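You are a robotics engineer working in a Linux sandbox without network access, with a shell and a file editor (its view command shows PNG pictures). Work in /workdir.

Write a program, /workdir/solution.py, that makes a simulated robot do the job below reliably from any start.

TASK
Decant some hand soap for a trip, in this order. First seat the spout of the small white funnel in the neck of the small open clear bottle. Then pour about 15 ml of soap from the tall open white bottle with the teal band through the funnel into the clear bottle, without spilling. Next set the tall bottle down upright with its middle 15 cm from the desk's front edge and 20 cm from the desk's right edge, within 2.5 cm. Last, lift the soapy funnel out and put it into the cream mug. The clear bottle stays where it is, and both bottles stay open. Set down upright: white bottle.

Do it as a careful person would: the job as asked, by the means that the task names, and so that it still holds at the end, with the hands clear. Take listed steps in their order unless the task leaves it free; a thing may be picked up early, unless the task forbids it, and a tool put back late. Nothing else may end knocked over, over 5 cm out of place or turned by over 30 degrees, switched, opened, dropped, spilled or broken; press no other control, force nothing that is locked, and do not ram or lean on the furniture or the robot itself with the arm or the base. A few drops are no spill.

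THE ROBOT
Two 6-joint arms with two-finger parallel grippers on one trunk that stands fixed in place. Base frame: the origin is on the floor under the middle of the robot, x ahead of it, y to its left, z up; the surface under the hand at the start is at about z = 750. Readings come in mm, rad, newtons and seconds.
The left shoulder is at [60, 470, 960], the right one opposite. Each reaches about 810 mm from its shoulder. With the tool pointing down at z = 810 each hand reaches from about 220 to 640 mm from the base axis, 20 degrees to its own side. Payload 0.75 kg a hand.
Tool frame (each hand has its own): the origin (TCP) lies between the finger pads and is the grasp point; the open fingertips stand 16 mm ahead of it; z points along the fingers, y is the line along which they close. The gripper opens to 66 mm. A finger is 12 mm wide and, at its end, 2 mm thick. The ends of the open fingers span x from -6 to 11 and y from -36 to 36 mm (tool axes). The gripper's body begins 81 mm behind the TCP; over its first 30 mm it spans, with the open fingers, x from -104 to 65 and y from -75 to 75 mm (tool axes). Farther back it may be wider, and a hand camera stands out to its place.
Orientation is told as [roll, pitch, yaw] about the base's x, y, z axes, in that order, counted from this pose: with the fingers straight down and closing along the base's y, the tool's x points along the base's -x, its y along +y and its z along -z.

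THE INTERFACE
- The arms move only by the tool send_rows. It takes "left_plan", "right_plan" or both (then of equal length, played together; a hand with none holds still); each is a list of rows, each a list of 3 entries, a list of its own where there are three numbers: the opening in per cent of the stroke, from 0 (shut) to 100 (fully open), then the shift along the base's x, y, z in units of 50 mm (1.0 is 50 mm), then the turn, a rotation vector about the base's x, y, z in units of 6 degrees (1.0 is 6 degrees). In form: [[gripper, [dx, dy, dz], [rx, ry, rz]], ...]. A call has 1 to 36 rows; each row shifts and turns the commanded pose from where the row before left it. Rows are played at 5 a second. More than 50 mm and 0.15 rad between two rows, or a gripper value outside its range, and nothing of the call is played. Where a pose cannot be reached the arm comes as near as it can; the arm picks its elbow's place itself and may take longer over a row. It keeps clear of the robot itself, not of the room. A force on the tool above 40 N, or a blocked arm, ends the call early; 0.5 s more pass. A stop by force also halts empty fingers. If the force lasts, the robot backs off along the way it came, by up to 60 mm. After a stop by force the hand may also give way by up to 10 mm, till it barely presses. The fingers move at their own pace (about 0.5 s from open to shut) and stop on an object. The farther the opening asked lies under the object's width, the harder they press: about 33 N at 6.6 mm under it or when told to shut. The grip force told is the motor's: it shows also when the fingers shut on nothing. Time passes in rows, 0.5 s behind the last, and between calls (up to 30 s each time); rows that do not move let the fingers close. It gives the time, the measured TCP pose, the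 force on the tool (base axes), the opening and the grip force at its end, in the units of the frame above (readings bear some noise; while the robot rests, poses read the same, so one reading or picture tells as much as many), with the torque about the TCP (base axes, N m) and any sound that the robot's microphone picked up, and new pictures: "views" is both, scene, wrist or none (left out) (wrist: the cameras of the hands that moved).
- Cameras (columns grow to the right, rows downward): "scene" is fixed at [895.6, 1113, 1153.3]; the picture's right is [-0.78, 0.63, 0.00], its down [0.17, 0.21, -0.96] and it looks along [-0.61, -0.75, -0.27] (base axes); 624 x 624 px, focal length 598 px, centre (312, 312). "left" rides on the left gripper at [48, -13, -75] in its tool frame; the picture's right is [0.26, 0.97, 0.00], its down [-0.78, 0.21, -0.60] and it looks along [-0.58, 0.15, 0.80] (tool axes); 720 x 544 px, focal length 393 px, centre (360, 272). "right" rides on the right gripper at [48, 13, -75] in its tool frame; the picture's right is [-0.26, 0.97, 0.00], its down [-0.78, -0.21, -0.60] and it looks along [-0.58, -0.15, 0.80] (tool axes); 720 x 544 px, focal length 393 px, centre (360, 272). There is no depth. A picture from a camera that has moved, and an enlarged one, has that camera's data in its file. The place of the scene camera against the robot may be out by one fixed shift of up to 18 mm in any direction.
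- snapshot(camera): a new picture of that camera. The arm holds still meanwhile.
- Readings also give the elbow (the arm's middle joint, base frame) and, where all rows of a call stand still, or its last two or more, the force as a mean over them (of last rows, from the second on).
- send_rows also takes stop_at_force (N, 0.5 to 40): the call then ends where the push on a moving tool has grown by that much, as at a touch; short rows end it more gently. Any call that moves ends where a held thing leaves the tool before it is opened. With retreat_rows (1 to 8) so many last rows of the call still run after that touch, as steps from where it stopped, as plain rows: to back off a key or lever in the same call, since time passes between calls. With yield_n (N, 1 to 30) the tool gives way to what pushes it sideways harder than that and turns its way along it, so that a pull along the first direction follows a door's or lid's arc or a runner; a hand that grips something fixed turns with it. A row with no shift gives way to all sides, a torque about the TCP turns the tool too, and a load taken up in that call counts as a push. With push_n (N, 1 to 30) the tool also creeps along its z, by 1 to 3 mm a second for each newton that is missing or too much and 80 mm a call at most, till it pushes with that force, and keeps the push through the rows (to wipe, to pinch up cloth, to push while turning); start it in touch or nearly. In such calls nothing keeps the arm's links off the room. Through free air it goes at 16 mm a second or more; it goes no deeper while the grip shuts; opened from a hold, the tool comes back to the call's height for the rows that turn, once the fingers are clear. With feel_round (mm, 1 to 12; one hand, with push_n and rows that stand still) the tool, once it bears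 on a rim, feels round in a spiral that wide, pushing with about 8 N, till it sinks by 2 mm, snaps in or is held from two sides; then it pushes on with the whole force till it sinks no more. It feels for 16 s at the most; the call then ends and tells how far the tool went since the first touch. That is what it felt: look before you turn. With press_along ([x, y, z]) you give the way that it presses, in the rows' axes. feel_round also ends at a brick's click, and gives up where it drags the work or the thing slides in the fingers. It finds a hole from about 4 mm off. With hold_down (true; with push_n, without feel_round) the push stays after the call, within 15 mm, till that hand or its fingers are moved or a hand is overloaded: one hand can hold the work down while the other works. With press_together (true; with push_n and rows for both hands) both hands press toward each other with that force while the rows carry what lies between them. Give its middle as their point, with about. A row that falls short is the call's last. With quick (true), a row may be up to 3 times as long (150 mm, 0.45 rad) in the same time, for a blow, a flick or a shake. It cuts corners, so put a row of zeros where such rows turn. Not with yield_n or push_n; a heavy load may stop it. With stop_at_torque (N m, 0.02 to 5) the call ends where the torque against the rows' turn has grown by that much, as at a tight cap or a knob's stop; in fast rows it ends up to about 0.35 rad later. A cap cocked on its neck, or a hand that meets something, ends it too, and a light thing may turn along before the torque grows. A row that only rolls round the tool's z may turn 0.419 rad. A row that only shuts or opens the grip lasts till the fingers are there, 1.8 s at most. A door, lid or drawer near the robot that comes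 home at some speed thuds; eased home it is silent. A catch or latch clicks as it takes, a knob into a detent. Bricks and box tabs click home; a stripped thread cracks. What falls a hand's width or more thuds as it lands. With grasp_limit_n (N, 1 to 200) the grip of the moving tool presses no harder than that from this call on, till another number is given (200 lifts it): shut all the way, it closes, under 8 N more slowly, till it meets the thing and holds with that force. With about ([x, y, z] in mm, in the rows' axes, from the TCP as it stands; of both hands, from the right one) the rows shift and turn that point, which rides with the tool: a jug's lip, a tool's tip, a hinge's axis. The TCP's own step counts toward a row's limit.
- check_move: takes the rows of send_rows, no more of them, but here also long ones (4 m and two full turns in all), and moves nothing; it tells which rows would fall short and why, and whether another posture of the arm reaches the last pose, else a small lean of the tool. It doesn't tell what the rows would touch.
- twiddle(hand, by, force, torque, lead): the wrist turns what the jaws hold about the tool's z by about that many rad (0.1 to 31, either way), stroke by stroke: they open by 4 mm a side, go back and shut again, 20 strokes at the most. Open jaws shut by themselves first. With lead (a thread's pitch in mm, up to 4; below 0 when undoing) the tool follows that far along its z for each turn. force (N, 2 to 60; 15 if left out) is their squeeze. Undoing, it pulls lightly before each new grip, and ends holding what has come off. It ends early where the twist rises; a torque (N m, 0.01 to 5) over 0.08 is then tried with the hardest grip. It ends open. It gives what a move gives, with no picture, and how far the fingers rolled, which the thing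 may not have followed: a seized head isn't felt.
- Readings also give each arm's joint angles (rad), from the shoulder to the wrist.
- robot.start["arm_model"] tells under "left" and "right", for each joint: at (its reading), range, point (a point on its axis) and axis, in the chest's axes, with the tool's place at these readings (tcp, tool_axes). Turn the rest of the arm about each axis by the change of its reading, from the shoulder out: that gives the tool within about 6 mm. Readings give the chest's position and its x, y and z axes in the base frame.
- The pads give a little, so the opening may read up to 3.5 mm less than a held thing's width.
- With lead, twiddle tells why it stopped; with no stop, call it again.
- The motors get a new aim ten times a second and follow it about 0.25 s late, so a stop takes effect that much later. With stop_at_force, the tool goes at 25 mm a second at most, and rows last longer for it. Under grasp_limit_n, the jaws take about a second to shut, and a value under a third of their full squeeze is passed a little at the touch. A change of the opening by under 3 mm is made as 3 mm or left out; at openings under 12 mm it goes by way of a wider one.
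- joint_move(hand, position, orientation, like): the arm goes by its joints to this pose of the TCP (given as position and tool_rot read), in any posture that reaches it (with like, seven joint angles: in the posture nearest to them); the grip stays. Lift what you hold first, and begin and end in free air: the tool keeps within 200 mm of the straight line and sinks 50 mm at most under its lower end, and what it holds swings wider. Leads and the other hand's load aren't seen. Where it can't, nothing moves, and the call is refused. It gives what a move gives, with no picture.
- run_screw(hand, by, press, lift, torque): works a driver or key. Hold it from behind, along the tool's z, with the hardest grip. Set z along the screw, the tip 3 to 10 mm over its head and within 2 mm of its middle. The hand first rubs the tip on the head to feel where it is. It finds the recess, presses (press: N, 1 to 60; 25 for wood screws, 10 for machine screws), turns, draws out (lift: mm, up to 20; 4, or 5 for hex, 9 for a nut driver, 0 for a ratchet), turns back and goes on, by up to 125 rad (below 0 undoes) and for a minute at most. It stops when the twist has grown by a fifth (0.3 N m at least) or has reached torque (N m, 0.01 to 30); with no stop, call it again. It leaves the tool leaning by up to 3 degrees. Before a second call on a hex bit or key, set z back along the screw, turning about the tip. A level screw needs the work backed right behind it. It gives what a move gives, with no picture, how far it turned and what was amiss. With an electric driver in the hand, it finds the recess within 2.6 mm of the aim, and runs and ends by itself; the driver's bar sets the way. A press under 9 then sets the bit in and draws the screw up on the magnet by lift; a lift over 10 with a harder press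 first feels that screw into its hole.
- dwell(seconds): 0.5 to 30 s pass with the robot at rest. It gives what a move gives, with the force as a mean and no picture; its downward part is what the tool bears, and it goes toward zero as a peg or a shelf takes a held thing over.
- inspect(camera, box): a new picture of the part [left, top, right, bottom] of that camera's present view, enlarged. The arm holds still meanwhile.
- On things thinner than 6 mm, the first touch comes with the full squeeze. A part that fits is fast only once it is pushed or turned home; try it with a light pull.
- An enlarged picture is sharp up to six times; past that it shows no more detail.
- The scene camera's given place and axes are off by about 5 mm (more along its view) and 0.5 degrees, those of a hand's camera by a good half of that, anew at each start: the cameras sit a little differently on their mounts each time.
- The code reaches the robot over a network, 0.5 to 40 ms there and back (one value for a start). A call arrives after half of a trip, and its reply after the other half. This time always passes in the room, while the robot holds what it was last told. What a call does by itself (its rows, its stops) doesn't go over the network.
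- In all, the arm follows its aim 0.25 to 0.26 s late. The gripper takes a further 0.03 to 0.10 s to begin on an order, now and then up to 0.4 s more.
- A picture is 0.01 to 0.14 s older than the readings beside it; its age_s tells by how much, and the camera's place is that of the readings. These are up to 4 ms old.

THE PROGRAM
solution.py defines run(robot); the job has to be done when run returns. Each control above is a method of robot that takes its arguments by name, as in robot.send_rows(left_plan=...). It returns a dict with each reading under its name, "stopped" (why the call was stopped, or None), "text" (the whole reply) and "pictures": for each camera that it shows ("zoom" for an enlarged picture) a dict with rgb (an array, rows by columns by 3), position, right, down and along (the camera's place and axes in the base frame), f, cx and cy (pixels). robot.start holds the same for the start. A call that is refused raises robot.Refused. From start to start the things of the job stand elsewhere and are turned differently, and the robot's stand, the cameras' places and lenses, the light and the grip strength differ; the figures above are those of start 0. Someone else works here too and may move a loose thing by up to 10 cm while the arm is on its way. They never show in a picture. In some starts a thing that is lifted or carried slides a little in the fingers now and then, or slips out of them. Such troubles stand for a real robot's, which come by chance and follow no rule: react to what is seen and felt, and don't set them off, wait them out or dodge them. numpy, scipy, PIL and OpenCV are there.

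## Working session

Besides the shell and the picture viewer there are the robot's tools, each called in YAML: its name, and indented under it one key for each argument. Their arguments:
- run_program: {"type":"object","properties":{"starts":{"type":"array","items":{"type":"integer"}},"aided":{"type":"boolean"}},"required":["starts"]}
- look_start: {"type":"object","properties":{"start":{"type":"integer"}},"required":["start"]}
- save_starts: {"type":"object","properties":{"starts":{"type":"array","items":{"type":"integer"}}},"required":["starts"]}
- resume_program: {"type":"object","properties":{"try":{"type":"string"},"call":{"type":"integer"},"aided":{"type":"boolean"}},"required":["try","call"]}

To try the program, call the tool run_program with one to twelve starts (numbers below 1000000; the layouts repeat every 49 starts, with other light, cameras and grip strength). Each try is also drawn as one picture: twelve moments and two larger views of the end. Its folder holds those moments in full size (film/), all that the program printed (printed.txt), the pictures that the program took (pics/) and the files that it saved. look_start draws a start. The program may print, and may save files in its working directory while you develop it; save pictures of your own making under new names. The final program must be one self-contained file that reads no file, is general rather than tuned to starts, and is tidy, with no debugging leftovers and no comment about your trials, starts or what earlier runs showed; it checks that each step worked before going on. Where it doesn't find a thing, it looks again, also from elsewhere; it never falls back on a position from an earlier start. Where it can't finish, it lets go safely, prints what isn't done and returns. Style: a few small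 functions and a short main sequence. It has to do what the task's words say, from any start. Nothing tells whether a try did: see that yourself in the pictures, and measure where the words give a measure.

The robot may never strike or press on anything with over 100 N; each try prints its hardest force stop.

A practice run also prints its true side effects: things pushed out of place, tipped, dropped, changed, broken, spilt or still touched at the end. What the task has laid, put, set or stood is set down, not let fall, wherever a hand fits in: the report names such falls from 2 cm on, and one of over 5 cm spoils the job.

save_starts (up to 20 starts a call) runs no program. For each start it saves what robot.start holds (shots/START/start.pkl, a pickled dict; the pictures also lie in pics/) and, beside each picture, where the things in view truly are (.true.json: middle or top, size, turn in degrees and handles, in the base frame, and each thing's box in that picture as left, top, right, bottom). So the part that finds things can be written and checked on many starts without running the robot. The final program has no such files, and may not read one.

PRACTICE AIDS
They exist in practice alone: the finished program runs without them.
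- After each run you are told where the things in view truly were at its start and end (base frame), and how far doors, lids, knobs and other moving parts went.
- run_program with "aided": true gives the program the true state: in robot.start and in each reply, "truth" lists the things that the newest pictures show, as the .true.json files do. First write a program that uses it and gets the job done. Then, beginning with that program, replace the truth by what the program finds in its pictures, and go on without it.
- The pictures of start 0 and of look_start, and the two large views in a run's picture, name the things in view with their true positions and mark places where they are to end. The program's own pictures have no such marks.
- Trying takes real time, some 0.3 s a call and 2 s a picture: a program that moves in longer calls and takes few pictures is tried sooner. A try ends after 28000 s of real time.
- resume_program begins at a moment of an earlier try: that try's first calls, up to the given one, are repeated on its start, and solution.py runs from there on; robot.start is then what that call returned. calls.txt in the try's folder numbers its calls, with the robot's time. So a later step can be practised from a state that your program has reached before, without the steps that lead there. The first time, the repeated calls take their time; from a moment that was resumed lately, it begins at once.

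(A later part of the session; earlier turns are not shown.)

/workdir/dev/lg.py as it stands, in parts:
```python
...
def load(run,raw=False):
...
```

```bash
cd /workdir; cat src/e_steps.py src/f_main.py
```

```text
# ---------------------------------------------------------------- handling

def grips(height, yaw, lean, ahead):
    """Tool poses in a thing's frame that put the middle of the fingers, so far ahead of the TCP, on its axis."""
    return pose(height * UP, tool(yaw, lean)) @ pose([-3.5, 0, -ahead])


def comings(frames):
    """For tool poses at a thing, the paths that come in along the fingers and leave upward."""
    return np.stack([raised(backed(frames, 70), 15), backed(frames, 70), backed(frames, 35), frames, raised(frames, 55)], -3)


def pick(room, arm, shape, grip, width, squeeze):
    """Steer the open hand to a grip on a thing, looking again at each stage, and close it."""
    room.travel(arm, comings(room.places[shape] @ grip)[0])
    standing = tilt_of(room.places[shape]) < 3
    for distance, spread in ((70, 8), (40, 5), (18, 4), (0, 3), (0, 2)):
        place = room.see(arm, shape, spread, 0.01 if standing else spread / 80)
        arm.move(backed(place @ grip, distance), 10, within=4 if distance else 1.2)
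    held = np.linalg.inv(arm.pose) @ place
    arm.set_opening(0, squeeze)
    note('shut', arm.opening, held)
    if abs(arm.opening - width) > 4:
        raise Trouble(f'the fingers missed the {shape.name}')
    arm.holds, arm.held, arm.width = shape, held, arm.opening
    if place[2, 3] < DESK + 20:
        room.origins[shape] = place[:3, 3]
    del room.places[shape]
    arm.move(raised(arm.pose, 40), 5)
    room.see(arm, shape, 3, 0.04)


def release(room, arm, away):
    """Let go of what an arm holds and go to a pose clear of it."""
    room.places[arm.holds], arm.holds = arm.pose @ arm.held, None
    arm.set_opening(arm.opening + 6)
    arm.set_opening(OPEN)
    arm.move(away, 10)


def upright(room, arm, point, turns, skip=()):
    """Of some turns (degrees from the arm's own heading), the roomiest tool pose that stands the held thing on a point."""
    pointing, away = arm.held[2, :2] - arm.held[0, :2], point - arm.shoulder
    yaws = np.radians(turns) + np.arctan2(away[1], away[0]) - np.arctan2(pointing[1], pointing[0])
    frames = pose(point, spin(UP, yaws)) @ np.linalg.inv(arm.held)
    return frames[np.argmax(np.minimum(room.margin(arm, comings(frames), skip), 25) - np.abs(turns) / 30)]


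def stand(room, arm, point):
    """Stand what an arm holds on the desk."""
    room.ferry(arm, upright(room, arm, np.r_[point[:2], DESK + 45], np.arange(-90, -29, 5)))
    axes = room.see(arm, arm.holds, 3, 0.04)[:3, :3]
    arm.move(pose(np.r_[point[:2], DESK + 20], axes) @ np.linalg.inv(arm.held), 8, within=3)
    arm.move(raised(arm.pose, -25), 3)
    release(room, arm, raised(backed(arm.pose, 70), 10))


def pick_funnel(room, target, tilt, lean_wanted, ahead):
    """Take the funnel with the arm and the grip that leave most room, both here and over a target thing."""
    yaw, lean = np.meshgrid(YAWS, np.arange(10.0, 71, 5))
    choices, options = grips(BAND, yaw, lean, ahead), []
    for arm in room.arms:
        skip = [FUNNEL, arm.other]
        here = room.margin(arm, comings(room.places[FUNNEL] @ choices), skip + [CLEAR] * is_seated(room))
        there = room.margin(arm, comings(raised(room.places[target], SEATED) @ choices), skip + [target]).max(1)
        there = maximum_filter1d(there, tilt // 5 + 1, origin=tilt // 10, mode='nearest')
        space = np.minimum(np.minimum(here, there[:, None]), 25)
        worth = space + here / 10 - 0.15 * np.abs(lean - lean_wanted) + 2 * arm.side
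        options.append((worth.max(), space.flat[worth.argmax()], worth.argmax(), arm.side, arm))
    _, space, best, _, arm = max(options)
    note('funnel grip', arm.hand, yaw.flat[best], lean.flat[best], space)
    if space < 3:
        raise Trouble('the funnel is out of reach')
    room.park(arm.other)
    pick(room, arm, FUNNEL, choices.reshape(-1, 4, 4)[best], 51, 12)
    return arm


def is_seated(room):
    if FUNNEL not in room.places:
        return False
    miss = carry(np.linalg.inv(room.places[CLEAR]), room.places[FUNNEL][:3, 3]) - SEATED * UP
    return bool(length(miss[:2]) < 7 and abs(miss[2]) < 9 and tilt_of(room.places[FUNNEL]) < 14)


# ---------------------------------------------------------------- step 1: the funnel into the neck

def sight_neck(room, arm):
    """The clear bottle's mouth, from two views of the other arm that the funnel's tip ties together."""
    other, views, errors, wanted = arm.other, [], [], 0
    for _ in range(2):
        yaw = room.viewpoint(other, carry(room.places[CLEAR], MOUTH * UP), 210, 33, lambda yaw: abs(yaw - wanted) / 3)
        wanted = yaw + 90 * arm.side
        views.append(room.look(other, skin(CLEAR, room.places[CLEAR]), 5))
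        room.see(other, FUNNEL, 5, 0.02)
        errors.append(arm.pose[:3, :3] @ arm.held[:3, 3])
    views[0].place(errors[1] - errors[0])
    fits = [fit(views, CLEAR, room.places[CLEAR] @ pose(axes=spin(UP, turn)), 5, 0.012) for turn in range(6)]
    place, score = max(fits, key=lambda found: found[1])
    if score < 0.2:
        raise Trouble('the clear bottle is not where it was')
    room.places[CLEAR] = place
    note('neck', place, score, errors[1] - errors[0])
    return carry(place, MOUTH * UP)


def lower_spout(room, arm, mouth):
    """Steer the spout over the mouth and dip it in; where it lands on the rim, lift it and try again."""
    tip, dip = room.place_of(FUNNEL)[:3, 3], 0
    for _ in range(22):
        aside, height = (tip - mouth)[:2], (tip - mouth)[2]
        note('miss', tip - mouth, dip)
        if height < -17:
            return True
        if height < -3:
            down, dip = min(height + 21, 7), 0
        elif dip:
            down, dip, aside = -dip, 0, 0 * aside
        elif height < 6 and length(aside) < 0.9:
            down = dip = height + 7
        else:
            down = 0 if 1.5 < height < 4 else min(height - 4, 7)
        arm.nudge(tip, np.r_[-0.65 * aside, -down])
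        last, tip = tip, room.see(arm.other, FUNNEL, 2.5)[:3, 3]
        if height < -3 and last[2] - tip[2] < 1:
            break
    return False


def seat_funnel(room):
    if is_seated(room):
        return
    arm = room.holder(FUNNEL) or pick_funnel(room, CLEAR, 0, 45, 9)
    over = raised(upright(room, arm, carry(room.places[CLEAR], SEATED * UP), YAWS, [CLEAR, arm.other]), 46)
    room.travel(arm, raised(over, 20))
    for _ in range(3):
        arm.move(over, 6, within=3)
        arm.settle()
        if lower_spout(room, arm, sight_neck(room, arm)):
            break
        arm.move(raised(arm.pose, 25), 5)
    else:
        raise Trouble('the spout does not go into the neck')
    release(room, arm, backed(arm.pose, 60))
    room.see(arm.other, CLEAR, 3)
    room.see(arm.other, FUNNEL, 4, 0.05)
    if not is_seated(room):
        raise Trouble('the funnel does not sit in the neck')


# ---------------------------------------------------------------- step 2: pouring

DOSE = 15.0  # ml
FLOOR, RISE = 1.7, 1.84  # the clear bottle's inner floor, and the height of a millilitre in it
FIRST_TILT, LAST_TILT = 65, 112


def pick_tall(room):
    """Take the tall bottle by its neck, from the side."""
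    arm, yaw = room.right, np.arange(-60.0, 71, 5)
    choices = grips(NECK, yaw, 85, 8)
    space = np.minimum(room.margin(arm, comings(room.places[TALL] @ choices), [TALL]), 25)
    best = np.argmax(space - np.abs(yaw - 10) / 10)
    note('tall grip', yaw[best], space[best])
    if space[best] < 3:
        raise Trouble('the tall bottle is out of reach')
    pick(room, arm, TALL, choices[best], 27, 200)
    return arm


def rolled(frame, degrees):
    return frame @ pose(axes=spin(-UP, np.radians(degrees)))


def lip_of(arm):
    """The point of the held tall bottle that it pours over, in its own frame."""
    return 13.5 * unit(arm.held[1, :3] * [1, 1, 0]) + 180 * UP


def tipped(room, arm, yaw, tilts):
    """Tool poses that tip the held tall bottle toward a heading (degrees); at the end only the wrist rolls."""
    lip, tilts = lip_of(arm), np.asarray(tilts, float)
    facing = pose(axes=spin(UP, -np.arctan2(lip[1], lip[0]))) @ pose(-lip)
    level = pose(carry(room.places[FUNNEL], 58 * UP) + 38 * UP - 3 * heading(yaw), spin(UP, np.radians(yaw)) @ spin(Y, np.pi / 2))
    away = np.multiply.outer(np.maximum(60 - tilts, 0), 0.9 * UP - 1.3 * heading(yaw))
    return pose(away) @ rolled(level @ facing @ np.linalg.inv(arm.held), tilts - 90)


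def soap_level(view, empty, place):
    """Millilitres in the clear bottle: how far up its far wall is tinted since a view of it empty."""
    heights, away = np.arange(FLOOR, 55, 0.25), place[:2, 3] - view.eye[:2]
    arc = 10.3 * heading(np.degrees(np.arctan2(away[1], away[0])) + np.r_[-60:-14:5, 15:61:5])
    now, then = (sample(v.light, v.project(carry(place, arc + heights[:, None, None] * UP))) + 12 for v in (view, empty))
    tint = np.median(np.log(now / then) @ [-0.5, 1, -0.5], 1)
    threshold = max(0.04, 0.45 * np.percentile(tint[:40], 75))
    return np.argmax(np.r_[0, np.cumsum(tint - threshold)]) * 0.25 / RISE


def aim_lip(room, arm, wanted, within):
    """Bring the lip of the tall bottle to where a tool pose should have it, as the left camera sees it; True if it moved."""
    view = room.look(room.left, skin(FUNNEL, raised(room.places[FUNNEL], 60)), 10)
    place, score = fit([view], TALL, room.place_of(TALL), 6, 0.05)
    shift = carry(wanted @ arm.held, lip_of(arm)) - carry(place, lip_of(arm))
    note('lip', carry(place, lip_of(arm)) - carry(room.places[FUNNEL], 58 * UP), shift, tilt_of(place), score)
    if score < 0.2:
        raise Trouble('the lip of the tall bottle does not show')
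    if length(shift) > within:
        arm.move(pose(shift) @ arm.pose, 3)
        arm.settle()
    return length(shift) > within


def trickle(room, arm, yaw):
    """Dip the tall bottle again and again, farther or less far by what came, till the clear bottle holds the dose."""
    bottle, tilt, step = skin(CLEAR, room.places[CLEAR]), FIRST_TILT, 0
    for _ in range(2):
        aim_lip(room, arm, tipped(room, arm, yaw, tilt), 2.5)
    empty = room.look(room.left, bottle)
    while room.poured < DOSE - 1:
        if tilt > LAST_TILT:
            raise Trouble('no more soap comes')
        if aim_lip(room, arm, tipped(room, arm, yaw, tilt), 7):
            step = -1
        arm.trace(rolled(arm.pose, step + np.array([3, 6, 6, 6, 6, 3, 0])), rest=29)
        tilt, view = tilt + step, room.look(room.left, bottle)
        before, room.poured = room.poured, soap_level(view, empty, room.places[CLEAR])
        came, wanted = max(room.poured - before, 0), np.clip(DOSE - room.poured, 0, 4)
        note('dip', tilt, came, room.poured)
        if room.poured < 0.4:
            empty, step = view, 1.5
        else:
            step = min(0.9 * (np.sqrt(wanted) - np.sqrt(came)), 0.7) + 0.06 * came


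def prepare_pour(room, arm):
    """Choose the heading to pour toward and take the left camera to where it sees the funnel and the clear bottle."""
    yaws, tilts = np.arange(60.0, 141, 5), range(0, 111, 22)
    space = np.array([room.margin(arm, tipped(room, arm, yaw, tilts), [FUNNEL, room.left]) for yaw in yaws])
    yaw = yaws[np.argmax(np.minimum(space, 12) - np.abs(yaws - 100) / 10)]
    note('plan pour', yaw, space.max())
    if space.max() < 0:
        raise Trouble('no room to pour')
    arm.claim = arm.joints(tipped(room, arm, yaw, tilts))
    room.viewpoint(room.left, carry(room.places[CLEAR], 90 * UP), 230, 33, lambda facing: abs(facing + 65) / 3)
    arm.claim = ()
    room.see(room.left, CLEAR, 5)
    room.see(room.left, FUNNEL, 5, 0.04)
    if not is_seated(room):
        raise Trouble('the funnel does not sit in the neck')
    return yaw


def pour(room):
    if room.poured > DOSE - 1.2:
        return
    seat_funnel(room)
    room.park(room.left)
    arm = pick_tall(room)
    yaw = prepare_pour(room, arm)
    room.ferry(arm, tipped(room, arm, yaw, 0))
    arm.trace(tipped(room, arm, yaw, range(5, FIRST_TILT + 1, 5)))
    arm.settle()
    try:
        trickle(room, arm, yaw)
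    finally:
        if arm.holds:
            tilt = tilt_of(arm.pose @ arm.held)
            arm.trace(tipped(room, arm, yaw, np.r_[tilt - 6:0:-6, 0]))


# ---------------------------------------------------------------- steps 3 and 4: putting away

def set_down(room):
    arm, goal = room.right, room.corner + [150, 200, 0]
    room.park(room.left)
    if not arm.holds and length(room.places[TALL][:2, 3] - goal[:2]) > 14:
        pick_tall(room)
    if arm.holds:
        stand(room, arm, goal)
        if length(room.see(arm, TALL, 5, 0.02)[:2, 3] - goal[:2]) > 14:
            raise Trouble('the tall bottle stands off its place')
        arm.move(raised(arm.pose, 60))


def over_mug(room, arm, yaw, lean):
    """Tool poses that hold the middle of the funnel's band at the middle of the mug's rim."""
    return pose(carry(room.places[MUG], 95 * UP), tool(yaw, lean)) @ pose(-carry(arm.held, BAND * UP))


def stow_funnel(room):
    arm = room.holder(FUNNEL) or pick_funnel(room, MUG, 20, 10, 11)
    yaw, lean = combinations(YAWS, range(0, 51, 5))
    frames = over_mug(room, arm, yaw, lean)
    tilt = tilt_of(frames @ arm.held)
    space = np.minimum(room.margin(arm, np.stack([raised(frames, 90), frames], 1), [MUG]), 20)
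    best = np.argmax(space - 0.3 * lean - 0.2 * tilt - 3 * np.maximum(tilt - 22, 0) - 5 * length(frames[:, :3, 1] - arm.pose[:3, 1]))
    note('plan mug', yaw[best], lean[best], tilt[best], space[best])
    room.travel(arm, raised(frames[best], 90))
    for height, spread in ((65, 8), (30, 4), (8, 3), (-8 + lean[best] / 8, 2)):
        room.see(arm, MUG, spread)
        arm.move(raised(over_mug(room, arm, yaw[best], lean[best]), height), 8, within=2)
    room.places[FUNNEL], arm.holds = arm.pose @ arm.held, None
    arm.set_opening(arm.opening + 5)
    arm.move(raised(arm.pose, 70), 8)
    arm.set_opening(OPEN)
    room.look(arm)


# ---------------------------------------------------------------- the job

def recover(room):
    """Get the hands clear, with the tall bottle standing, and find the things again."""
    for arm in room.arms:
        arm.claim = ()
        if arm.holds is TALL:
            stand(room, arm, room.origins[TALL])
        if not arm.holds:
            arm.set_opening(OPEN)
        if arm.pose[2, 3] < DESK + 220:
            with suppress(Trouble):
                arm.move(raised(arm.pose, 50), 10)
    survey(room)


def persist(room, step):
    """Do a step; after trouble, start it again from a new look."""
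    for attempt in range(5):
        try:
            if attempt or not room.places:
                recover(room)
            return step(room)
        except Trouble as trouble:
            print(f'{step.__name__}: {trouble}')
            note('TROUBLE', step.__name__, trouble)
    raise Trouble(step.__name__)


def run(robot):
    room = Room(robot)
    try:
        for step in (seat_funnel, pour, set_down, stow_funnel):
            persist(room, step)
            note('DONE', step.__name__)
        for arm in room.arms:
            room.park(arm)
    except Trouble as trouble:
        print('not done:', trouble)
```

```bash
cd /workdir; cat dev/debug.py dev/mk.sh dev/n.sh dev/rs.sh dev/lg.py dev/ed.py; ls dev runs
```

```text
import pickle,time as _time
np.set_printoptions(precision=1,suppress=True,linewidth=200)
LOG=[]; TRUTH={}; CALLS=[0]
def note(*a):
    def f(v):
        if isinstance(v,np.ndarray) and v.shape==(4,4): return f'{v[:3,3]} ax{(100*v[:2,2])}' + (' z%.2f'%v[2,2] if v[2,2]<.9 else '')
        return f'{v:.2f}' if isinstance(v,(float,np.floating)) else str(v)
    if ROOM and a[0] in ('DONE','neck','TROUBLE','plan pour','plan mug','funnel grip','mark'): STATES[CALLS[0]]=pickle.dumps(state(ROOM[0]))
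    NOTES.write(f'{CALLS[0]:3d} '+' '.join(map(f,a))+'\n'); NOTES.flush()
NOTES=open('notes.txt','w')
NAMES={'small funnel':'funnel','travel spray bottle':'clear','soap refill bottle':'tall','mug':'mug'}
class Spy:
    def __init__(self,robot): self.r=robot; self.start=robot.start; self.Refused=robot.Refused; self.last=None
    def __getattr__(self,n):
        def call(**k):
            r=getattr(self.r,n)(**k); CALLS[0]+=1
            if r.get('stopped'): note('STOPPED',r['stopped'])
            if 'left_position' in r: self.reply=r
            for t in r.get('truth') or []:
                if t['name'] in NAMES:
                    v=(t['centre'],t.get('tilt'))
                    if TRUTH.get(t['name'])!=v: note('      true',NAMES[t['name']],*v)
                    TRUTH[t['name']]=v
            return r
        return call
_View=View
class View(_View):
    def __init__(self,picture,arm):
        super().__init__(picture,arm)
        if picture is not arm.robot.start['pictures'][arm.hand]:
            LOG.append(dict(call=CALLS[0],hand=arm.hand,q=self.q,opening=self.opening,offset=arm.offset,mount=arm.mount,holds=arm.holds and arm.holds.name,held=arm.held,pic=dict(picture,rgb=cv2.imencode('.png',picture['rgb'])[1])))
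_run=run
PLAYS=[]
_Arm=Arm
class Arm(_Arm):
    def play(self,aims,rest=0,**o):
        q0=self.q
        try: super().play(aims,rest,**o)
        finally: PLAYS.append(dict(call=CALLS[0],hand=self.hand,t=self.robot.reply['time_s'],aim=self.aim,q0=q0,q=self.q,slack=self.slack,n=len(aims),rest=rest,force=self.robot.reply[self.hand+'_ft_force'],j=np.array(self.robot.reply[self.hand+'_joint angles'])[JOINTS]+self.offset,opening=self.opening))
ROOM=[]; STATES={}
def state(room):
    d={k:v for k,v in vars(room).items() if k not in('robot','arms','left','right','places','origins')}
    for k in('places','origins'): d[k]={s.name:v for s,v in getattr(room,k).items()}
    return d,[{k:(v and v.name if k=='holds' else v) for k,v in vars(a).items() if k not in('robot','other')} for a in room.arms]
_Room=Room
class Room(_Room):
    def __init__(self,robot): super().__init__(robot); ROOM[:]=[self]
def dump(robot):
    pickle.dump(PLAYS,open('plays.pkl','wb')); pickle.dump((robot.start,STATES),open('states.pkl','wb')); pickle.dump(LOG,open('log.pkl','wb'))
def restore(robot,run,call):
    start,states=pickle.load(open(f'/workdir/runs/{run}/states.pkl','rb')); spy=Spy(robot); spy.start=start; CALLS[0]=call
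    room=Room(spy); d,arms=pickle.loads(states[call]); S={s.name:s for s in(FUNNEL,CLEAR,TALL,MUG)}
    for k in('places','origins'): d[k]={S[n]:v for n,v in d[k].items()}
    vars(room).update(d)
    for a,v in zip(room.arms,arms): vars(a).update(v); a.holds=a.holds and S[a.holds]
    return room
def run(robot):
    try: _run(Spy(robot))
    finally: dump(robot)
#!/bin/sh
cd /workdir; cat src/[a-f]_*.py $1 dev/debug.py > solution.py; python3 -m pyflakes solution.py 2>/dev/null; python3 -c "import solution"
#!/bin/sh
# notes of a run from a call on, compact
awk -v a=${2:-0} -v b=${3:-99999} '$1>=a && $1<=b' /workdir/runs/$1*/notes.txt | sed 's/  */ /g; s/ bottle//; s/\.0\([],]\)/\1/g' | cut -c1-125
#!/bin/sh
# rs.sh RUN CALL 'python statements using room'
cd /workdir; sh dev/mk.sh; cat >> solution.py <<EOF
def run(robot):
    room=restore(robot,'$1',$2)
    try:
        $3
    finally: dump(room.robot)
EOF
exec(open('/workdir/dev/h1.py').read().split("def calibrated")[0])
def load(run,raw=False):
    s=int(run.split('start')[1].strip('/')); log=pickle.load(open(f'runs/{run}/log.pkl','rb'))
    rb=Fake(s%49); arms=[Arm(rb,'left'),Arm(rb,'right')]; V=[]
    for a in arms:
        l=[l for l in log if l['hand']==a.hand][0 if raw else -1]; a.offset=l['offset']; a.mount=l['mount']
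    for l in log:
        a=arms[l['hand']=='right']; a.q=l['q']+a.offset; a.opening=l['opening']
        v=View(dict(l['pic'],rgb=cv2.imdecode(l['pic']['rgb'],1)),a); v.call=l['call']; v.l=l; V.append(v)
    return s,arms,V
def sub(f,a,b):
    import glob
    f=glob.glob(f'/workdir/src/{f}_*.py')[0]
    s=open(f).read(); assert s.count(a)==1,(f,a,s.count(a)); open(f,'w').write(s.replace(a,b))
def redo(f,start,end,new):
    import glob
    f=glob.glob(f'/workdir/src/{f}_*.py')[0]
    s=open(f).read(); assert s.count(start)==1,(start,s.count(start)); a=s.index(start); b=s.index(end,a+1) if end else len(s)
    open(f,'w').write(s[:a]+new+s[b:])
dev:
b_arm_twobend.py
core0.py
debug.py
e1.py
e10.py
e11.py
e12.py
e13.py
e14.py
e2.py
e3.py
e4.py
e5.py
e6.py
e7.py
e8.py
e9.py
ed.py
f1.py
f2.py
fake.py
g1.py
g2.py
g3.py
geo.py
h1.py
h2.py
h3.py
j1.py
k1.py
kin.py
last.sh
lg.py
m.png
m2.png
mk.sh
mont.py
motion.py
n.sh
p1.py
p10.py
p11.py
p12.py
p13.py
p14.py
p15.py
p16.py
p17.py
p18.py
p19.py
p2.py
p20.py
p21.py
p22.py
p23.py
p3.py
p4.py
p5.py
p6.py
p7.py
p8.py
p9.py
pl.py
plot.py
q1.py
q2.py
q3.py
rs.sh
sim.py
sim2.py
t1.py
t10.py
t2.py
t3.py
t4.py
t5.py
t6.py
t7.py
t8.py
t9.py
table.py
vision.py

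runs:
004_start1
005_start1
006_start1
007_start1
008_start1
009_start2
010_start1
011_start1
012_start1
013_start1
014_start1
015_start1
016_start1
017_start1
018_start1
019_start1
020_start1
021_start1
022_start1
023_start1
024_start1
025_start0
025_start12
025_start15
025_start21
025_start27
025_start3
025_start39
025_start9
026_start12
026_start21
026_start3
027_start20
027_start3
028_start12
028_start3
029_start12
029_start3
030_start3
031_start3
032_start12
032_start3
033_start12
034_start1
035_start1
```

run_program:
  starts: [3,12]
  aided: true

```text
start 3: the program ran to its end; ended at 802 s after 479 calls; force stops 0; side effects: refill is still touched; picture: runs/036_start3/film.png
truly, at the start (base frame, mm): small funnel middle [432.0, 57.0, 779.0], turned 1.0 degrees; travel spray bottle middle [496.0, -21.0, 789.0], turned 145.0 degrees; soap refill bottle middle [425.0, -87.0, 840.0], turned 92.0 degrees; desk front top [320.0, 280.0, 750.0], turned -90.0 degrees; mug middle [352.0, 178.0, 797.0], turned -112.0 degrees; clear sprayer hood middle [620.0, 1.0, 836.0], turned -90.0 degrees; sprayer button middle [620.0, 1.0, 837.0], slid to -0.0 (shut 0.0, open 4.0); sprayer top middle [620.0, 1.0, 790.0], turned -90.0 degrees; refill cap middle [500.0, -230.0, 759.0], turned -90.0 degrees; crumpled tissue middle [622.0, 319.0, 757.0], its own corners [[555.0, 332.0, 760.0], [608.0, 255.0, 758.0], [688.0, 299.0, 756.0], [653.0, 386.0, 755.0]], 74% lying open
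truly, at the end (base frame, mm): small funnel middle [496.0, -21.0, 831.0], turned -108.0 degrees; travel spray bottle middle [496.0, -21.0, 789.0], turned 145.0 degrees; soap refill bottle middle [500.0, -95.0, 875.0], turned 98.0 degrees; desk front top [320.0, 280.0, 750.0], turned -90.0 degrees; mug middle [352.0, 178.0, 797.0], turned -112.0 degrees; clear sprayer hood middle [620.0, 1.0, 836.0], turned -90.0 degrees; sprayer button middle [620.0, 1.0, 837.0], slid to -0.0 (shut 0.0, open 4.0); sprayer top middle [620.0, 1.0, 790.0], turned -90.0 degrees; hand soap pump middle [726.0, -186.0, 937.0], slid to -0.0 (shut 0.0, open 13.0); pointed cap middle [727.0, -65.0, 841.0], turned -90.0 degrees; hand soap bottle collar middle [734.0, -193.0, 836.0], turned -132.0 degrees; round cap middle [733.0, -99.0, 829.0], turned -82.0 degrees; right desk drawer middle [390.0, -3.0, 649.0], slid to 0.0 (shut 0.0, open 350.0); saline bottle middle [727.0, -65.0, 787.0], turned -90.0 degrees; leather pouch middle [753.0, 98.0, 789.0]; hand soap bottle middle [734.0, -193.0, 828.0], turned -132.0 degrees
truly, parts that move: sprayer button slides from 0 (shut) to 4 (open) mm: -0 at the start, -0 to -0 on the way, -0 at the end; right desk drawer slides from 0 (shut) to 350 (open) mm: 0 at the start, 0 to 0 on the way, 0 at the end; hand soap pump slides from 0 (shut) to 13 (open) mm: -0 at the start, -0 to -0 on the way, -0 at the end
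pour: the funnel does not sit in the neck
pour: the funnel does not sit in the neck
pour: the funnel does not sit in the neck
pour: the funnel does not sit in the neck
pour: the lip of the tall bottle does not show
not done: pour

start 12: the program ran to its end; ended at 618 s after 369 calls; force stops 0; side effects: refill is still touched; picture: runs/036_start12/film.png
truly, at the start (base frame, mm): small funnel middle [441.0, 48.0, 779.0], turned -56.0 degrees; travel spray bottle middle [522.0, -127.0, 789.0], turned 31.0 degrees; soap refill bottle middle [433.0, -214.0, 840.0], turned -59.0 degrees; desk front top [320.0, 180.0, 750.0], turned -90.0 degrees; mug middle [262.0, 233.0, 797.0], turned -52.0 degrees; refill cap middle [500.0, -330.0, 759.0], turned -90.0 degrees; clear sprayer hood middle [620.0, -99.0, 836.0], turned -90.0 degrees; sprayer button middle [620.0, -99.0, 837.0], slid to -0.0 (shut 0.0, open 4.0); hand soap pump middle [726.0, -286.0, 937.0], slid to -0.0 (shut 0.0, open 13.0); sprayer top middle [620.0, -100.0, 790.0], turned -90.0 degrees
truly, at the end (base frame, mm): small funnel middle [522.0, -127.0, 831.0], turned 29.0 degrees; travel spray bottle middle [522.0, -127.0, 789.0], turned 31.0 degrees; soap refill bottle middle [430.0, -215.0, 883.0], turned -84.0 degrees; desk front top [320.0, 180.0, 750.0], turned -90.0 degrees; mug middle [262.0, 233.0, 797.0], turned -52.0 degrees; clear sprayer hood middle [620.0, -99.0, 836.0], turned -90.0 degrees; sprayer button middle [620.0, -99.0, 837.0], slid to -0.0 (shut 0.0, open 4.0); sprayer top middle [620.0, -100.0, 790.0], turned -90.0 degrees; refill cap middle [500.0, -330.0, 759.0], turned -90.0 degrees; crumpled tissue middle [622.0, 219.0, 757.0], its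 own corners [[555.0, 232.0, 760.0], [608.0, 155.0, 758.0], [688.0, 199.0, 756.0], [653.0, 286.0, 755.0]], 74% lying open; hand soap pump middle [726.0, -286.0, 937.0], slid to -0.0 (shut 0.0, open 13.0); leather pouch middle [753.0, -2.0, 789.0]; right desk drawer middle [390.0, -103.0, 649.0], slid to 0.0 (shut 0.0, open 350.0); pointed cap middle [726.0, -165.0, 841.0], turned -90.0 degrees; hand soap bottle collar middle [734.0, -293.0, 836.0], turned -132.0 degrees; round cap middle [733.0, -200.0, 829.0], turned -82.0 degrees
truly, parts that move: sprayer button slides from 0 (shut) to 4 (open) mm: -0 at the start, -0 to -0 on the way, -0 at the end; hand soap pump slides from 0 (shut) to 13 (open) mm: -0 at the start, -0 to -0 on the way, -0 at the end; right desk drawer slides from 0 (shut) to 350 (open) mm: 0 at the start, 0 to 0 on the way, 0 at the end
seat_funnel: the funnel is not where it was
pour: the tall bottle is not where it was
pour: the tall bottle is not where it was
pour: the funnel does not sit in the neck
pour: the funnel does not sit in the neck
pour: the funnel does not sit in the neck
not done: pour
```

```bash
cd /workdir; sh dev/n.sh 036_start3 | grep -v 'search\|true mug' | head -230
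```

```text
 1 true funnel [432, 57, 779] 0
 1 true clear [496, -21, 789] 0
 1 true tall [425, -87, 840] 0
 30 calibration 1.82 [ 0.4 -0.2 -0.1 -0.7 -0. 1.7] [ 1.4 -0.1 -0.1 -4.3 -0.6 2.2]
 30 corner [ 188. -352. 750.] 0.65
 30 funnel grip left 30.00 30.00 12.38
 33 see left funnel [428.5 53.3 753.3] ax[-0.5 0.3] 0.58
 35 see left funnel [429.9 54. 755. ] ax[-0.4 0.5] 0.57
 37 see left funnel [430.1 54.3 754. ] ax[-0.4 0.4] 0.59
 39 see left funnel [430.2 54.9 752.1] ax[-0.4 0. ] 0.57
 41 see left funnel [431. 55. 752.9] ax[-0.7 0.3] 0.56
 46 true funnel [432, 57, 779] 1
 47 shut 49.60 [31.9 0.8 57.3] ax[-50.1 -0.2] z-0.87
 48 true funnel [432, 57, 816] 1
 49 see left funnel [431.3 55.6 789.6] ax[-0.6 -1.1] 0.58
 50 true funnel [497, -24, 897] 2
 51 true funnel [497, -22, 872] 0
 52 true funnel [496, -21, 869] 0
 52 viewpoint right 0.00 28.00 252.00 19.00 30.69
 56 see right funnel [498.6 -25.3 843.2] ax[0.6 0.4] 0.40
 56 viewpoint right 90.00 28.00 252.00 19.00 30.21
 57 true funnel [496, -21, 870] 0
 60 see right funnel [497.8 -24.9 845. ] ax[ 1. -0.2] 0.49
 60 neck [497.8 -23.7 753.9] ax[ 0.2 -0.5] 0.48 [-0.9 0.6 1.1]
 60 miss [-0.2 -0.7 13.1] 0
 61 true funnel [496, -21, 867] 0
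 62 see right funnel [497.5 -24.7 841.3] ax[ 1.1 -1. ] 0.41
 62 miss [-0.5 -0.5 9.5] 0
 63 true funnel [497, -21, 861] 0
 64 see right funnel [498.4 -24.8 835.7] ax[ 1.2 -1.2] 0.45
 64 miss [ 0.4 -0.7 3.8] 0
 65 true funnel [498, -22, 857] 0
 65 true clear [496, -21, 789] 1
 66 see right funnel [499.4 -25.7 832.1] ax[ 1.1 -1.2] 0.41
 66 miss [ 1.4 -1.6 0.2] 10.79
 67 true funnel [496, -20, 859] 1
 67 true clear [496, -21, 789] 0
 68 see right funnel [498. -23.6 833.8] ax[ 1.6 -1.9] 0.41
 68 miss [0. 0.6 1.9] 0
 69 true funnel [498, -22, 857] 0
 70 see right funnel [499.5 -25.6 832. ] ax[ 1.1 -1.1] 0.42
 70 miss [ 1.6 -1.5 0.1] 8.95
 71 true funnel [496, -20, 859] 1
 72 see right funnel [497.8 -23.4 833.8] ax[ 1.9 -2.2] 0.41
 72 miss [-0.1 0.7 1.9] 0
 73 true funnel [498, -23, 857] 0
 73 true clear [496, -21, 789] 1
 74 see right funnel [499.6 -26. 831.9] ax[ 1.1 -1.2] 0.41
 74 miss [ 1.7 -1.8 0.1] 8.90
 75 true funnel [497, -22, 858] 1
 75 true clear [496, -21, 789] 0
 76 see right funnel [498.5 -25. 832.9] ax[ 1.3 -1.5] 0.42
 76 miss [ 0.5 -0.9 1. ] 0
 77 true funnel [496, -21, 862] 1
 78 see right funnel [497.1 -24.7 837.4] ax[ 1.5 -1.5] 0.42
 78 miss [-0.9 -0.6 5.6] 0
 79 true funnel [497, -21, 862] 1
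 80 see right funnel [498.6 -24.5 837.3] ax[ 1.3 -1. ] 0.43
 80 miss [ 0.6 -0.3 5.5] 0
 81 true funnel [498, -21, 857] 0
 81 true clear [496, -22, 789] 1
 82 see right funnel [499.3 -25. 832.3] ax[ 1.2 -0.9] 0.42
 82 miss [ 1.3 -0.8 0.4] 12.48
 83 true funnel [496, -19, 858] 1
 83 true clear [496, -21, 789] 0
 84 see right funnel [496.9 -21.9 833.5] ax[ 2.1 -2.3] 0.42
 84 miss [-1.1 2.3 1.6] 0
 85 true funnel [497, -21, 858] 1
 86 see right funnel [498.2 -24.5 833.5] ax[ 1.5 -1.5] 0.40
 86 miss [ 0.2 -0.4 1.6] 0
 87 true funnel [498, -21, 858] 0
 88 true funnel [497, -21, 858] 0
 88 see right funnel [498.9 -25. 833.1] ax[ 1. -1.4] 0.41
 88 miss [ 0.9 -0.8 1.3] 8.60
 89 true funnel [496, -21, 861] 1
 90 see right funnel [497.3 -24.7 836. ] ax[ 1.7 -1.6] 0.41
 90 miss [-0.7 -0.5 4.1] 0
 91 true funnel [498, -22, 857] 0
 92 see right funnel [498.9 -25.1 832.2] ax[ 1.4 -1.5] 0.40
 92 miss [ 1. -1. 0.3] 11.15
 93 true funnel [497, -21, 863] 0
 94 see right funnel [499.1 -24.4 837.9] ax[ 1.1 -1.2] 0.44
 94 miss [ 1.1 -0.3 6.1] 0
 96 see right funnel [498.4 -24. 837.7] ax[ 1.3 -1.6] 0.42
 96 miss [0.4 0.1 5.8] 0
 97 true funnel [499, -22, 857] 0
 97 true clear [496, -22, 789] 1
 98 see right funnel [500.2 -25.6 832.1] ax[ 0.8 -1.2] 0.41
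 98 miss [ 2.2 -1.5 0.2] 12.83
 99 true funnel [495, -20, 859] 1
 99 true clear [497, -22, 790] 1
100 true clear [496, -21, 789] 0
100 see right funnel [496.6 -21.8 833.1] ax[ 2.3 -2.7] 0.41
100 miss [-1.4 2.3 1.3] 0
101 true funnel [496, -21, 860] 1
102 see right funnel [497.4 -24.3 835.2] ax[ 1.9 -2.3] 0.42
102 miss [-0.6 -0.1 3.3] 0
103 true funnel [498, -22, 857] 1
103 true clear [496, -22, 789] 0
104 see right funnel [499. -25.7 832.2] ax[ 1.4 -1.9] 0.41
105 true funnel [496, -22, 874] 1
105 true clear [496, -21, 789] 0
106 true funnel [496, -22, 875] 1
107 true funnel [497, -22, 873] 0
107 viewpoint right 0.00 28.00 252.00 19.00 30.80
108 true funnel [497, -21, 873] 0
109 true funnel [497, -22, 874] 0
111 see right funnel [496.3 -25.2 848.2] ax[ 0.6 -0.9] 0.40
111 viewpoint right 90.00 28.00 252.00 19.00 30.35
112 true funnel [497, -22, 875] 0
115 see right funnel [499. -25.2 849.6] ax[ 1. -1.1] 0.48
115 neck [497.5 -24.8 754.3] ax[ 0.4 -0.5] 0.44 [ 2.5 -0. 0.2]
115 miss [ 1.2 0. 17.3] 0
117 see right funnel [498.7 -25.8 850.4] ax[ 0.6 -1.3] 0.44
117 miss [ 0.9 -0.6 18. ] 0
118 true funnel [497, -22, 870] 0
119 see right funnel [498.5 -25.6 845.3] ax[ 0.8 -1.9] 0.39
119 miss [ 0.7 -0.4 12.9] 0
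120 true funnel [497, -23, 863] 1
121 see right funnel [499.1 -26. 838.9] ax[ 1. -2.] 0.42
121 miss [ 1.3 -0.8 6.5] 0
122 true funnel [495, -21, 858] 1
123 see right funnel [496.6 -24.2 832.7] ax[ 1.7 -3.3] 0.40
123 miss [-1.2 1. 0.4] 0
124 true funnel [494, -22, 860] 1
125 see right funnel [495.6 -25. 834.2] ax[ 2. -3.2] 0.41
125 miss [-2.2 0.1 1.9] 0
126 true funnel [497, -22, 863] 1
127 see right funnel [498.7 -25.3 837.4] ax[ 1.3 -2.4] 0.41
127 miss [ 0.9 -0.1 5.1] 0
128 true funnel [498, -22, 862] 1
129 see right funnel [498.9 -25.4 837.1] ax[ 1.3 -2.5] 0.39
129 miss [ 1.1 -0.2 4.7] 0
130 true funnel [497, -22, 861] 1
131 see right funnel [498.6 -25. 835.9] ax[ 1.6 -2.6] 0.42
131 miss [0.8 0.2 3.6] 0
132 true funnel [498, -22, 853] 1
132 true clear [496, -22, 789] 1
133 see right funnel [498.9 -25.8 828.4] ax[ 1.7 -2.9] 0.40
133 miss [ 1.1 -0.7 -3.9] 10.59
134 true funnel [495, -21, 842] 2
134 true clear [495, -21, 790] 1
135 see right funnel [496.1 -23.4 817.5] ax[ 3.1 -4.4] 0.44
135 miss [ -1.7 1.7 -14.8] 0
136 true funnel [495, -22, 838] 2
136 true clear [496, -21, 789] 0
137 see right funnel [496.3 -24.6 812.9] ax[ 3.1 -4.4] 0.42
137 miss [ -1.5 0.5 -19.4] 0
138 true funnel [496, -21, 831] 1
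143 see right clear [497. -25.6 755.1] ax[0.5 0.1] 0.48
144 see right funnel [496.8 -28.2 807.7] ax[ 0.8 -3. ] 0.56
144 DONE seat_funnel
145 tall grip 10.00 25.00
147 see right tall [427.5 -89.3 751.8] ax[-0.3 -0.5] 0.38
149 see right tall [430.2 -90.7 753. ] ax[-0.9 -0.3] 0.40
151 see right tall [432.4 -90.5 751.1] ax[-2. -0.1] 0.35
153 see right tall [432.7 -89.9 751.4] ax[-2.7 -0.5] 0.31
155 see right tall [433. -89.7 751.1] ax[-3. -0.7] 0.33
159 shut 27.90 [173.8 0.2 22. ] ax[-99.6 0.1] z-0.09
160 true tall [423, -87, 876] 1
161 see right tall [430. -90.4 788.9] ax[-2.2 -0.1] 0.29
161 plan pour 90.00 25.01
161 viewpoint left -90.00 28.00 230.00 19.00 29.93
162 true tall [423, -86, 879] 1
164 see left clear [494.1 -25.5 750.7] ax[ 0.6 -1. ] 0.46
165 see left funnel [493.5 -17.8 805.8] ax[ 0.9 -1.7] 0.58
165 TROUBLE pour the funnel does not sit in the neck
166 true tall [423, -86, 880] 1
167 true tall [423, -85, 880] 1
168 true tall [423, -85, 881] 1
169 true tall [429, -86, 883] 2
170 true tall [428, -86, 883] 2
170 see right tall [435.8 -89.3 795.6] ax[-1.3 -0.1] 0.28
171 true tall [425, -89, 855] 3
172 true tall [423, -86, 855] 3
173 true tall [425, -84, 841] 1
174 true tall [424, -85, 840] 0
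208 tall grip 10.00 25.00
210 see right tall [426.7 -86.5 749.7] ax[-0.5 -0.6] 0.41
212 see right tall [428.8 -87.8 750.9] ax[-1. -0.6] 0.38
214 see right tall [429. -87.7 750.9] ax[-1.3 -0.6] 0.35
216 see right tall [429.7 -87.5 750.9] ax[-1.7 -0.6] 0.37
224 see right tall [430.3 -88. 750.2] ax[-2.3 -0.7] 0.31
232 true tall [424, -84, 840] 0
233 true tall [424, -83, 840] 0
233 shut 28.40 [172.6 0.4 24. ] ax[-99.6 -0.2] z-0.09
234 true tall [423, -82, 875] 1
235 see right tall [430.5 -83.8 787.5] ax[-2.4 -1.2] 0.26
235 plan pour 90.00 19.92
235 viewpoint left -90.00 28.00 230.00 19.00 29.89
236 true tall [424, -81, 877] 0
237 true tall [424, -80, 878] 0
238 see left clear [494.4 -26.2 750.5] ax[0.4 0.5] 0.44
239 see left funnel [493.8 -17.8 805.8] ax[ 1. -1.8] 0.61
239 TROUBLE pour the funnel does not sit in the neck
242 true tall [424, -80, 879] 0
243 true tall [427, -85, 886] 2
244 see right tall [432.8 -87.9 798. ] ax[-1.1 0.2] 0.30
245 true tall [423, -86, 855] 2
246 true tall [425, -85, 840] 1
247 true tall [424, -84, 840] 0
281 tall grip 10.00 25.00
283 see right tall [425.7 -85.5 750.1] ax[-0.2 -0.6] 0.40
285 see right tall [427.8 -87.2 751.2] ax[-0.7 -0.7] 0.37
287 see right tall [428.3 -87. 750.7] ax[-1. -0.6] 0.35
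289 see right tall [429.5 -86.8 750.8] ax[-1.7 -0.6] 0.37
291 see right tall [431.3 -86.6 750.9] ax[-2.7 -0.8] 0.33
295 shut 29.00 [173.7 -0.3 22.8] ax[-99.6 0.4] z-0.09
296 true tall [423, -85, 876] 1
297 see right tall [428.5 -86.9 788.4] ax[-2.1 -1. ] 0.30
297 plan pour 90.00 19.34
297 viewpoint left -90.00 28.00 230.00 19.00 29.89
298 true tall [423, -83, 878] 0
299 true tall [423, -83, 879] 0
300 see left clear [494.4 -25.2 751.4] ax[ 0.5 -0.8] 0.41
301 see left funnel [493.8 -17.6 805.9] ax[ 0.9 -1.8] 0.61
301 TROUBLE pour the funnel does not sit in the neck
303 true tall [423, -83, 880] 0
304 true tall [423, -82, 880] 0
305 true tall [428, -83, 885] 2
306 see right tall [432.8 -86.1 796.5] ax[ 0.2 -0.5] 0.24
307 true tall [426, -84, 857] 2
308 true tall [427, -82, 840] 1
309 true tall [426, -83, 840] 0
343 tall grip 10.00 25.00
345 see right tall [428.3 -84.3 749.9] ax[-0.2 -0.6] 0.41
347 see right tall [429.6 -85.9 750.5] ax[-0.6 -0.7] 0.38
349 see right tall [430.6 -85.4 750.3] ax[-1.1 -0.9] 0.37
351 see right tall [431.7 -86. 751. ] ax[-1.8 -0.6] 0.39
353 see right tall [431.9 -85.4 750.6] ax[-2. -0.8] 0.35
```

```bash
cd /workdir; sh dev/n.sh 036_start3 420 | grep -v 'search\|true mug' ; echo; sh dev/n.sh 036_start12 0 290| grep -v 'search\|true mug\|true clear' | grep -v 'see right funnel' | cut -c1-100
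```

```text
422 true tall [427, -82, 840] 0
422 shut 30.70 [174.1 0.1 23.1] ax[-99.6 0. ] z-0.09
423 true tall [425, -82, 874] 1
424 see right tall [432.7 -86. 787. ] ax[-2.7 0.2] 0.28
424 plan pour 90.00 19.34
424 viewpoint left -90.00 28.00 230.00 19.00 30.44
425 true tall [426, -82, 876] 1
426 true tall [426, -81, 877] 1
427 see left clear [494.2 -21.7 752.8] ax[ 0.4 -0.2] 0.46
428 see left funnel [493.7 -17.7 805.8] ax[ 1. -1.8] 0.60
429 true tall [493, -102, 874] 3
430 true funnel [496, -21, 831] 2
430 true tall [487, -101, 872] 64
431 true tall [487, -102, 872] 64
432 lip [-3.9 1.8 37.3] [4.3 0.4 3.8] 64.26 0.39
433 true tall [491, -102, 874] 65
434 true tall [491, -101, 875] 64
435 lip [ 0.2 2.4 39.9] [ 0.3 -0.2 1.2] 64.31 0.41
437 lip [ 1.3 2.1 40.9] [-0.8 0. 0.2] 63.36 0.39
438 true tall [491, -101, 876] 64
439 dip 65 0.41 0.41
440 lip [ 0.6 2.7 41.1] [-0.1 -0.6 -0. ] 64.30 0.43
441 true tall [491, -101, 878] 65
442 dip 65.72 0 0.27
443 lip [ 0.7 2.9 41.8] [-0.2 -0.8 -0.8] 64.80 0.44
444 true tall [492, -107, 874] 64
445 dip 67.22 0 0.00
446 lip [ 2. -8.6 39.4] [-1.6 10.4 1.4] 63.12 0.38
447 true tall [490, -97, 872] 63
448 true tall [489, -97, 873] 64
449 true tall [490, -96, 873] 63
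450 dip 66.22 0.00 0.00
451 lip [-0.7 1.9 39.3] [1.1 0. 1.6] 61.86 0.33
452 true tall [489, -97, 875] 64
453 dip 67.72 0.00 0.00
454 lip [-2.2 7.1 39.8] [ 2.7 -5.4 0.8] 64.22 0.39
455 true tall [489, -98, 878] 66
456 dip 69.22 0.00 0.00
457 lip [-2.2 6.3 40.2] [ 2.6 -4.9 0.3] 65.80 0.45
458 true tall [489, -99, 879] 67
459 dip 70.72 0.00 0.00
460 lip [-2.3 5.8 39.4] [ 2.7 -4.7 0.8] 67.41 0.54
461 true tall [489, -100, 882] 69
462 dip 72.22 0.00 0.00
463 lip [-2.1 6. 40.6] [ 2.4 -5.2 -0.6] 68.69 0.57
464 true tall [489, -100, 885] 70
465 dip 73.72 0.00 0.00
466 lip [-2. 5.8 41. ] [ 2.3 -5.3 -1.3] 70.21 0.60
467 true tall [489, -101, 888] 71
468 dip 75.22 0.00 0.00
469 lip [-1.8 5.6 41.7] [ 2.1 -5.4 -2.2] 71.52 0.65
470 true tall [489, -102, 891] 73
471 dip 76.72 0.00 0.00
472 lip [-1.7 5.1 41.7] [ 1.9 -5.2 -2.3] 73.23 0.66
473 true tall [489, -102, 893] 74
474 dip 78.22 0.00 0.00
475 lip [-1.7 4.8 41.9] [ 2. -5.2 -2.7] 74.37 0.65
476 true tall [489, -103, 894] 76
477 dip 79.72 0.00 0.00
478 lip [ 9.1 4.4 51.4] [ -8.9 -5.1 -12.4] 75.85 0.16
479 true tall [500, -95, 875] 4
479 TROUBLE pour the lip of the tall does not show

 1 true funnel [441, 48, 779] 0
 1 true tall [433, -214, 840] 0
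 30 calibration 1.19 [ 0.8 -0.1 -0.1 -2.8 0. -0.9] [ 0.6 0. 0. -1.5 0.2 0.6]
 30 corner [ 210. -452. 750.] 0.59
 30 funnel grip left -80.00 70.00 17.35
 32 true funnel [406, 114, 773] 76
 33 see left funnel [438.6 56.8 749.5] ax[-0.5 1.5] 0.22
 34 true funnel [404, 123, 765] 69
 35 see left funnel [436. 54.2 751.4] ax[0.6 1. ] 0.14
 35 TROUBLE seat_funnel the funnel is not where it was
 66 funnel grip left 0.00 70.00 16.53
 69 see left funnel [413.2 152.1 757.2] ax[-29.5 -88.4] z0.36 0.57
 71 see left funnel [413.8 152.3 756.6] ax[-29.1 -88.5] z0.36 0.59
 73 see left funnel [413.8 151.6 754.8] ax[-29.3 -88.4] z0.36 0.46
 75 see left funnel [413.5 152.7 756.6] ax[-29.5 -88.5] z0.36 0.51
 83 see left funnel [413.6 152.8 756.8] ax[-29.4 -88.5] z0.36 0.53
 85 true funnel [404, 124, 765] 69
 86 true funnel [404, 123, 765] 69
 86 shut 50.70 [55. -0.3 27.2] ax[-94. -0.1] z-0.34
 87 true funnel [405, 123, 803] 69
 88 see left funnel [414.4 151.2 793.5] ax[-29.3 -88.3] z0.37 0.52
 89 true funnel [522, -125, 888] 2
 90 true funnel [521, -131, 874] 1
 91 viewpoint right 0.00 28.00 304.50 19.00 29.41
 92 true funnel [521, -131, 876] 0
 95 viewpoint right 90.00 33.00 252.00 19.00 27.87
 96 true funnel [521, -132, 876] 0
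 99 neck [ 521.9 -129.2 749.9] ax[0. 0.2] 0.45 [ 5.8 -2.7 -0.6]
 99 miss [-1.2 -4.2 18.8] 0
100 true funnel [521, -131, 868] 1
101 miss [-1.2 -3.8 11.4] 0
102 true funnel [523, -128, 864] 1
103 miss [ 0.6 -0.5 6.9] 0
104 true funnel [523, -128, 861] 1
105 miss [ 0.3 -1.1 4.4] 0
106 true funnel [522, -127, 859] 2
107 miss [-1.4 -0.3 1.7] 0
108 true funnel [523, -126, 859] 2
109 miss [0.6 1.1 1.8] 0
110 true funnel [523, -126, 858] 2
111 miss [0.4 1.1 1.3] 0
112 true funnel [523, -126, 859] 2
113 miss [0.4 1. 2. ] 0
114 true funnel [522, -127, 860] 1
115 miss [-0.3 -0. 2.7] 0
116 true funnel [522, -127, 852] 1
117 miss [-0.5 -0.3 -4.6] 9.75
118 true funnel [522, -127, 846] 1
119 miss [ -0.6 -0.5 -11.1] 0
120 true funnel [523, -126, 839] 1
121 miss [ 0.3 0.2 -17.3] 0
122 true funnel [522, -127, 831] 1
127 see right clear [ 522. -130. 751.5] ax[-0.2 -0.7] 0.48
128 DONE seat_funnel
129 tall grip 10.00 25.00
132 see right tall [ 431.8 -215.8 747.5] ax[-0. -0.] 0.29
134 see right tall [ 430.8 -218.4 747.4] ax[-0.1 1.2] 0.35
136 see right tall [ 431.6 -218.8 748. ] ax[-0.2 1.5] 0.34
138 see right tall [ 434.7 -219.3 746.4] ax[-1.4 2.1] 0.24
146 see right tall [ 434.4 -219.8 746.2] ax[-1.7 1.9] 0.28
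154 true tall [433, -216, 840] 0
155 true tall [432, -215, 840] 0
155 shut 27.60 [169.1 3.4 25.1] ax[-99.6 -1.1] z-0.09
156 true tall [431, -216, 873] 2
157 see right tall [ 432.2 -214.2 784.7] ax[-0.4 1.4] 0.13
157 TROUBLE pour the tall is not where it was
159 true tall [431, -216, 874] 2
160 true tall [434, -222, 882] 2
161 see right tall [ 433. -218.4 793.6] ax[ 1.5 -0.4] 0.12
161 TROUBLE pour the tall is not where it was
163 true tall [434, -221, 883] 2
164 true tall [433, -222, 882] 2
165 see right tall [ 435.2 -221.9 791.5] ax[0.9 0.1] 0.18
166 true tall [432, -219, 859] 3
167 true tall [434, -216, 841] 1
168 true tall [432, -217, 840] 0
202 tall grip 10.00 25.00
204 see right tall [ 433.7 -218.9 748.3] ax[-0. 0.3] 0.27
206 see right tall [ 430.6 -221.5 747.8] ax[-0. 1.2] 0.39
208 see right tall [ 430.3 -221.3 747.5] ax[0. 1.1] 0.36
210 see right tall [ 432.7 -221. 746.4] ax[-0.3 1. ] 0.28
212 see right tall [ 431.5 -221.2 745.8] ax[-0.5 1. ] 0.28
220 true tall [433, -217, 840] 0
221 shut 29.20 [171.8 0.7 23.7] ax[-99.6 -0.8] z-0.09
222 true tall [431, -218, 875] 1
223 see right tall [ 433.3 -221.8 783.1] ax[-2.2 1.5] 0.23
223 plan pour 90.00 20.57
223 viewpoint left -80.00 28.00 276.00 19.00 26.00
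224 true tall [432, -217, 878] 0
225 true tall [432, -216, 878] 0
226 see left clear [ 524. -127.7 750.9] ax[-0.2 1.1] 0.47
227 see left funnel [ 521.3 -118.9 806.9] ax[ 1.3 -1.7] 0.56
227 TROUBLE pour the funnel does not sit in the neck
229 true tall [432, -216, 879] 0
231 true tall [433, -219, 887] 2
232 see right tall [ 433.1 -222.8 794.7] ax[-0.8 0.9] 0.29
233 true tall [431, -218, 861] 2
234 true tall [432, -216, 841] 1
235 true tall [431, -216, 840] 0
269 tall grip 10.00 25.00
271 see right tall [ 425.6 -217.4 746.5] ax[ 0.2 -0.2] 0.30
273 see right tall [ 426.8 -219.5 747.3] ax[0.5 0.6] 0.35
275 see right tall [ 426.7 -219. 747.1] ax[0.4 0.5] 0.34
277 see right tall [ 426.8 -219. 747.2] ax[0.4 0.4] 0.37
285 see right tall [ 427.4 -219.9 745.2] ax[0.3 1. ] 0.34
```

```bash
cd /workdir; cat dev/p13.py; cat dev/p17.py; ls shots | head -60 | tr '\n' ' '; python3 - <<'E'
import json,glob
f=sorted(glob.glob('/workdir/shots/3/pics/*.true.json'))[0]
for t in json.load(open(f)):
    if 'refill bottle' in str(t) or 'travel' in str(t): print(t)
E
```

```text
exec(open('/workdir/dev/lg.py').read())
s,arms,V=load(sys.argv[1]); cs=list(map(int,sys.argv[2:]))
ims=[cv2.resize(np.clip(v.light[::-1,::-1,::-1]*1.2,0,255).astype(np.uint8),None,fx=.6,fy=.6,interpolation=cv2.INTER_AREA) for c in cs for v in V if v.call==c]
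ims+=[0*ims[0]]*(-len(ims)%3 if len(ims)>3 else 0)
cv2.imwrite('dev/m.png',np.vstack([np.hstack(ims[i:i+3]) for i in range(0,len(ims),3)]))
exec(open('/workdir/dev/lg.py').read())
s,arms,V=load(sys.argv[1]); cs=list(map(int,sys.argv[2:]))
ims=[np.clip(v.light[::-1,::-1,::-1]*1.7,0,255).astype(np.uint8)[:,220:500] for c in cs for v in V if v.call==c]
cv2.imwrite('dev/m.png',np.hstack(ims))
0 1 10 11 12 13 14 15 16 17 18 19 2 20 21 22 23 24 25 26 27 28 29 3 30 31 32 33 34 35 36 37 38 39 4 40 41 42 43 44 45 46 47 48 49 5 50 6 7 8 9 98 
```

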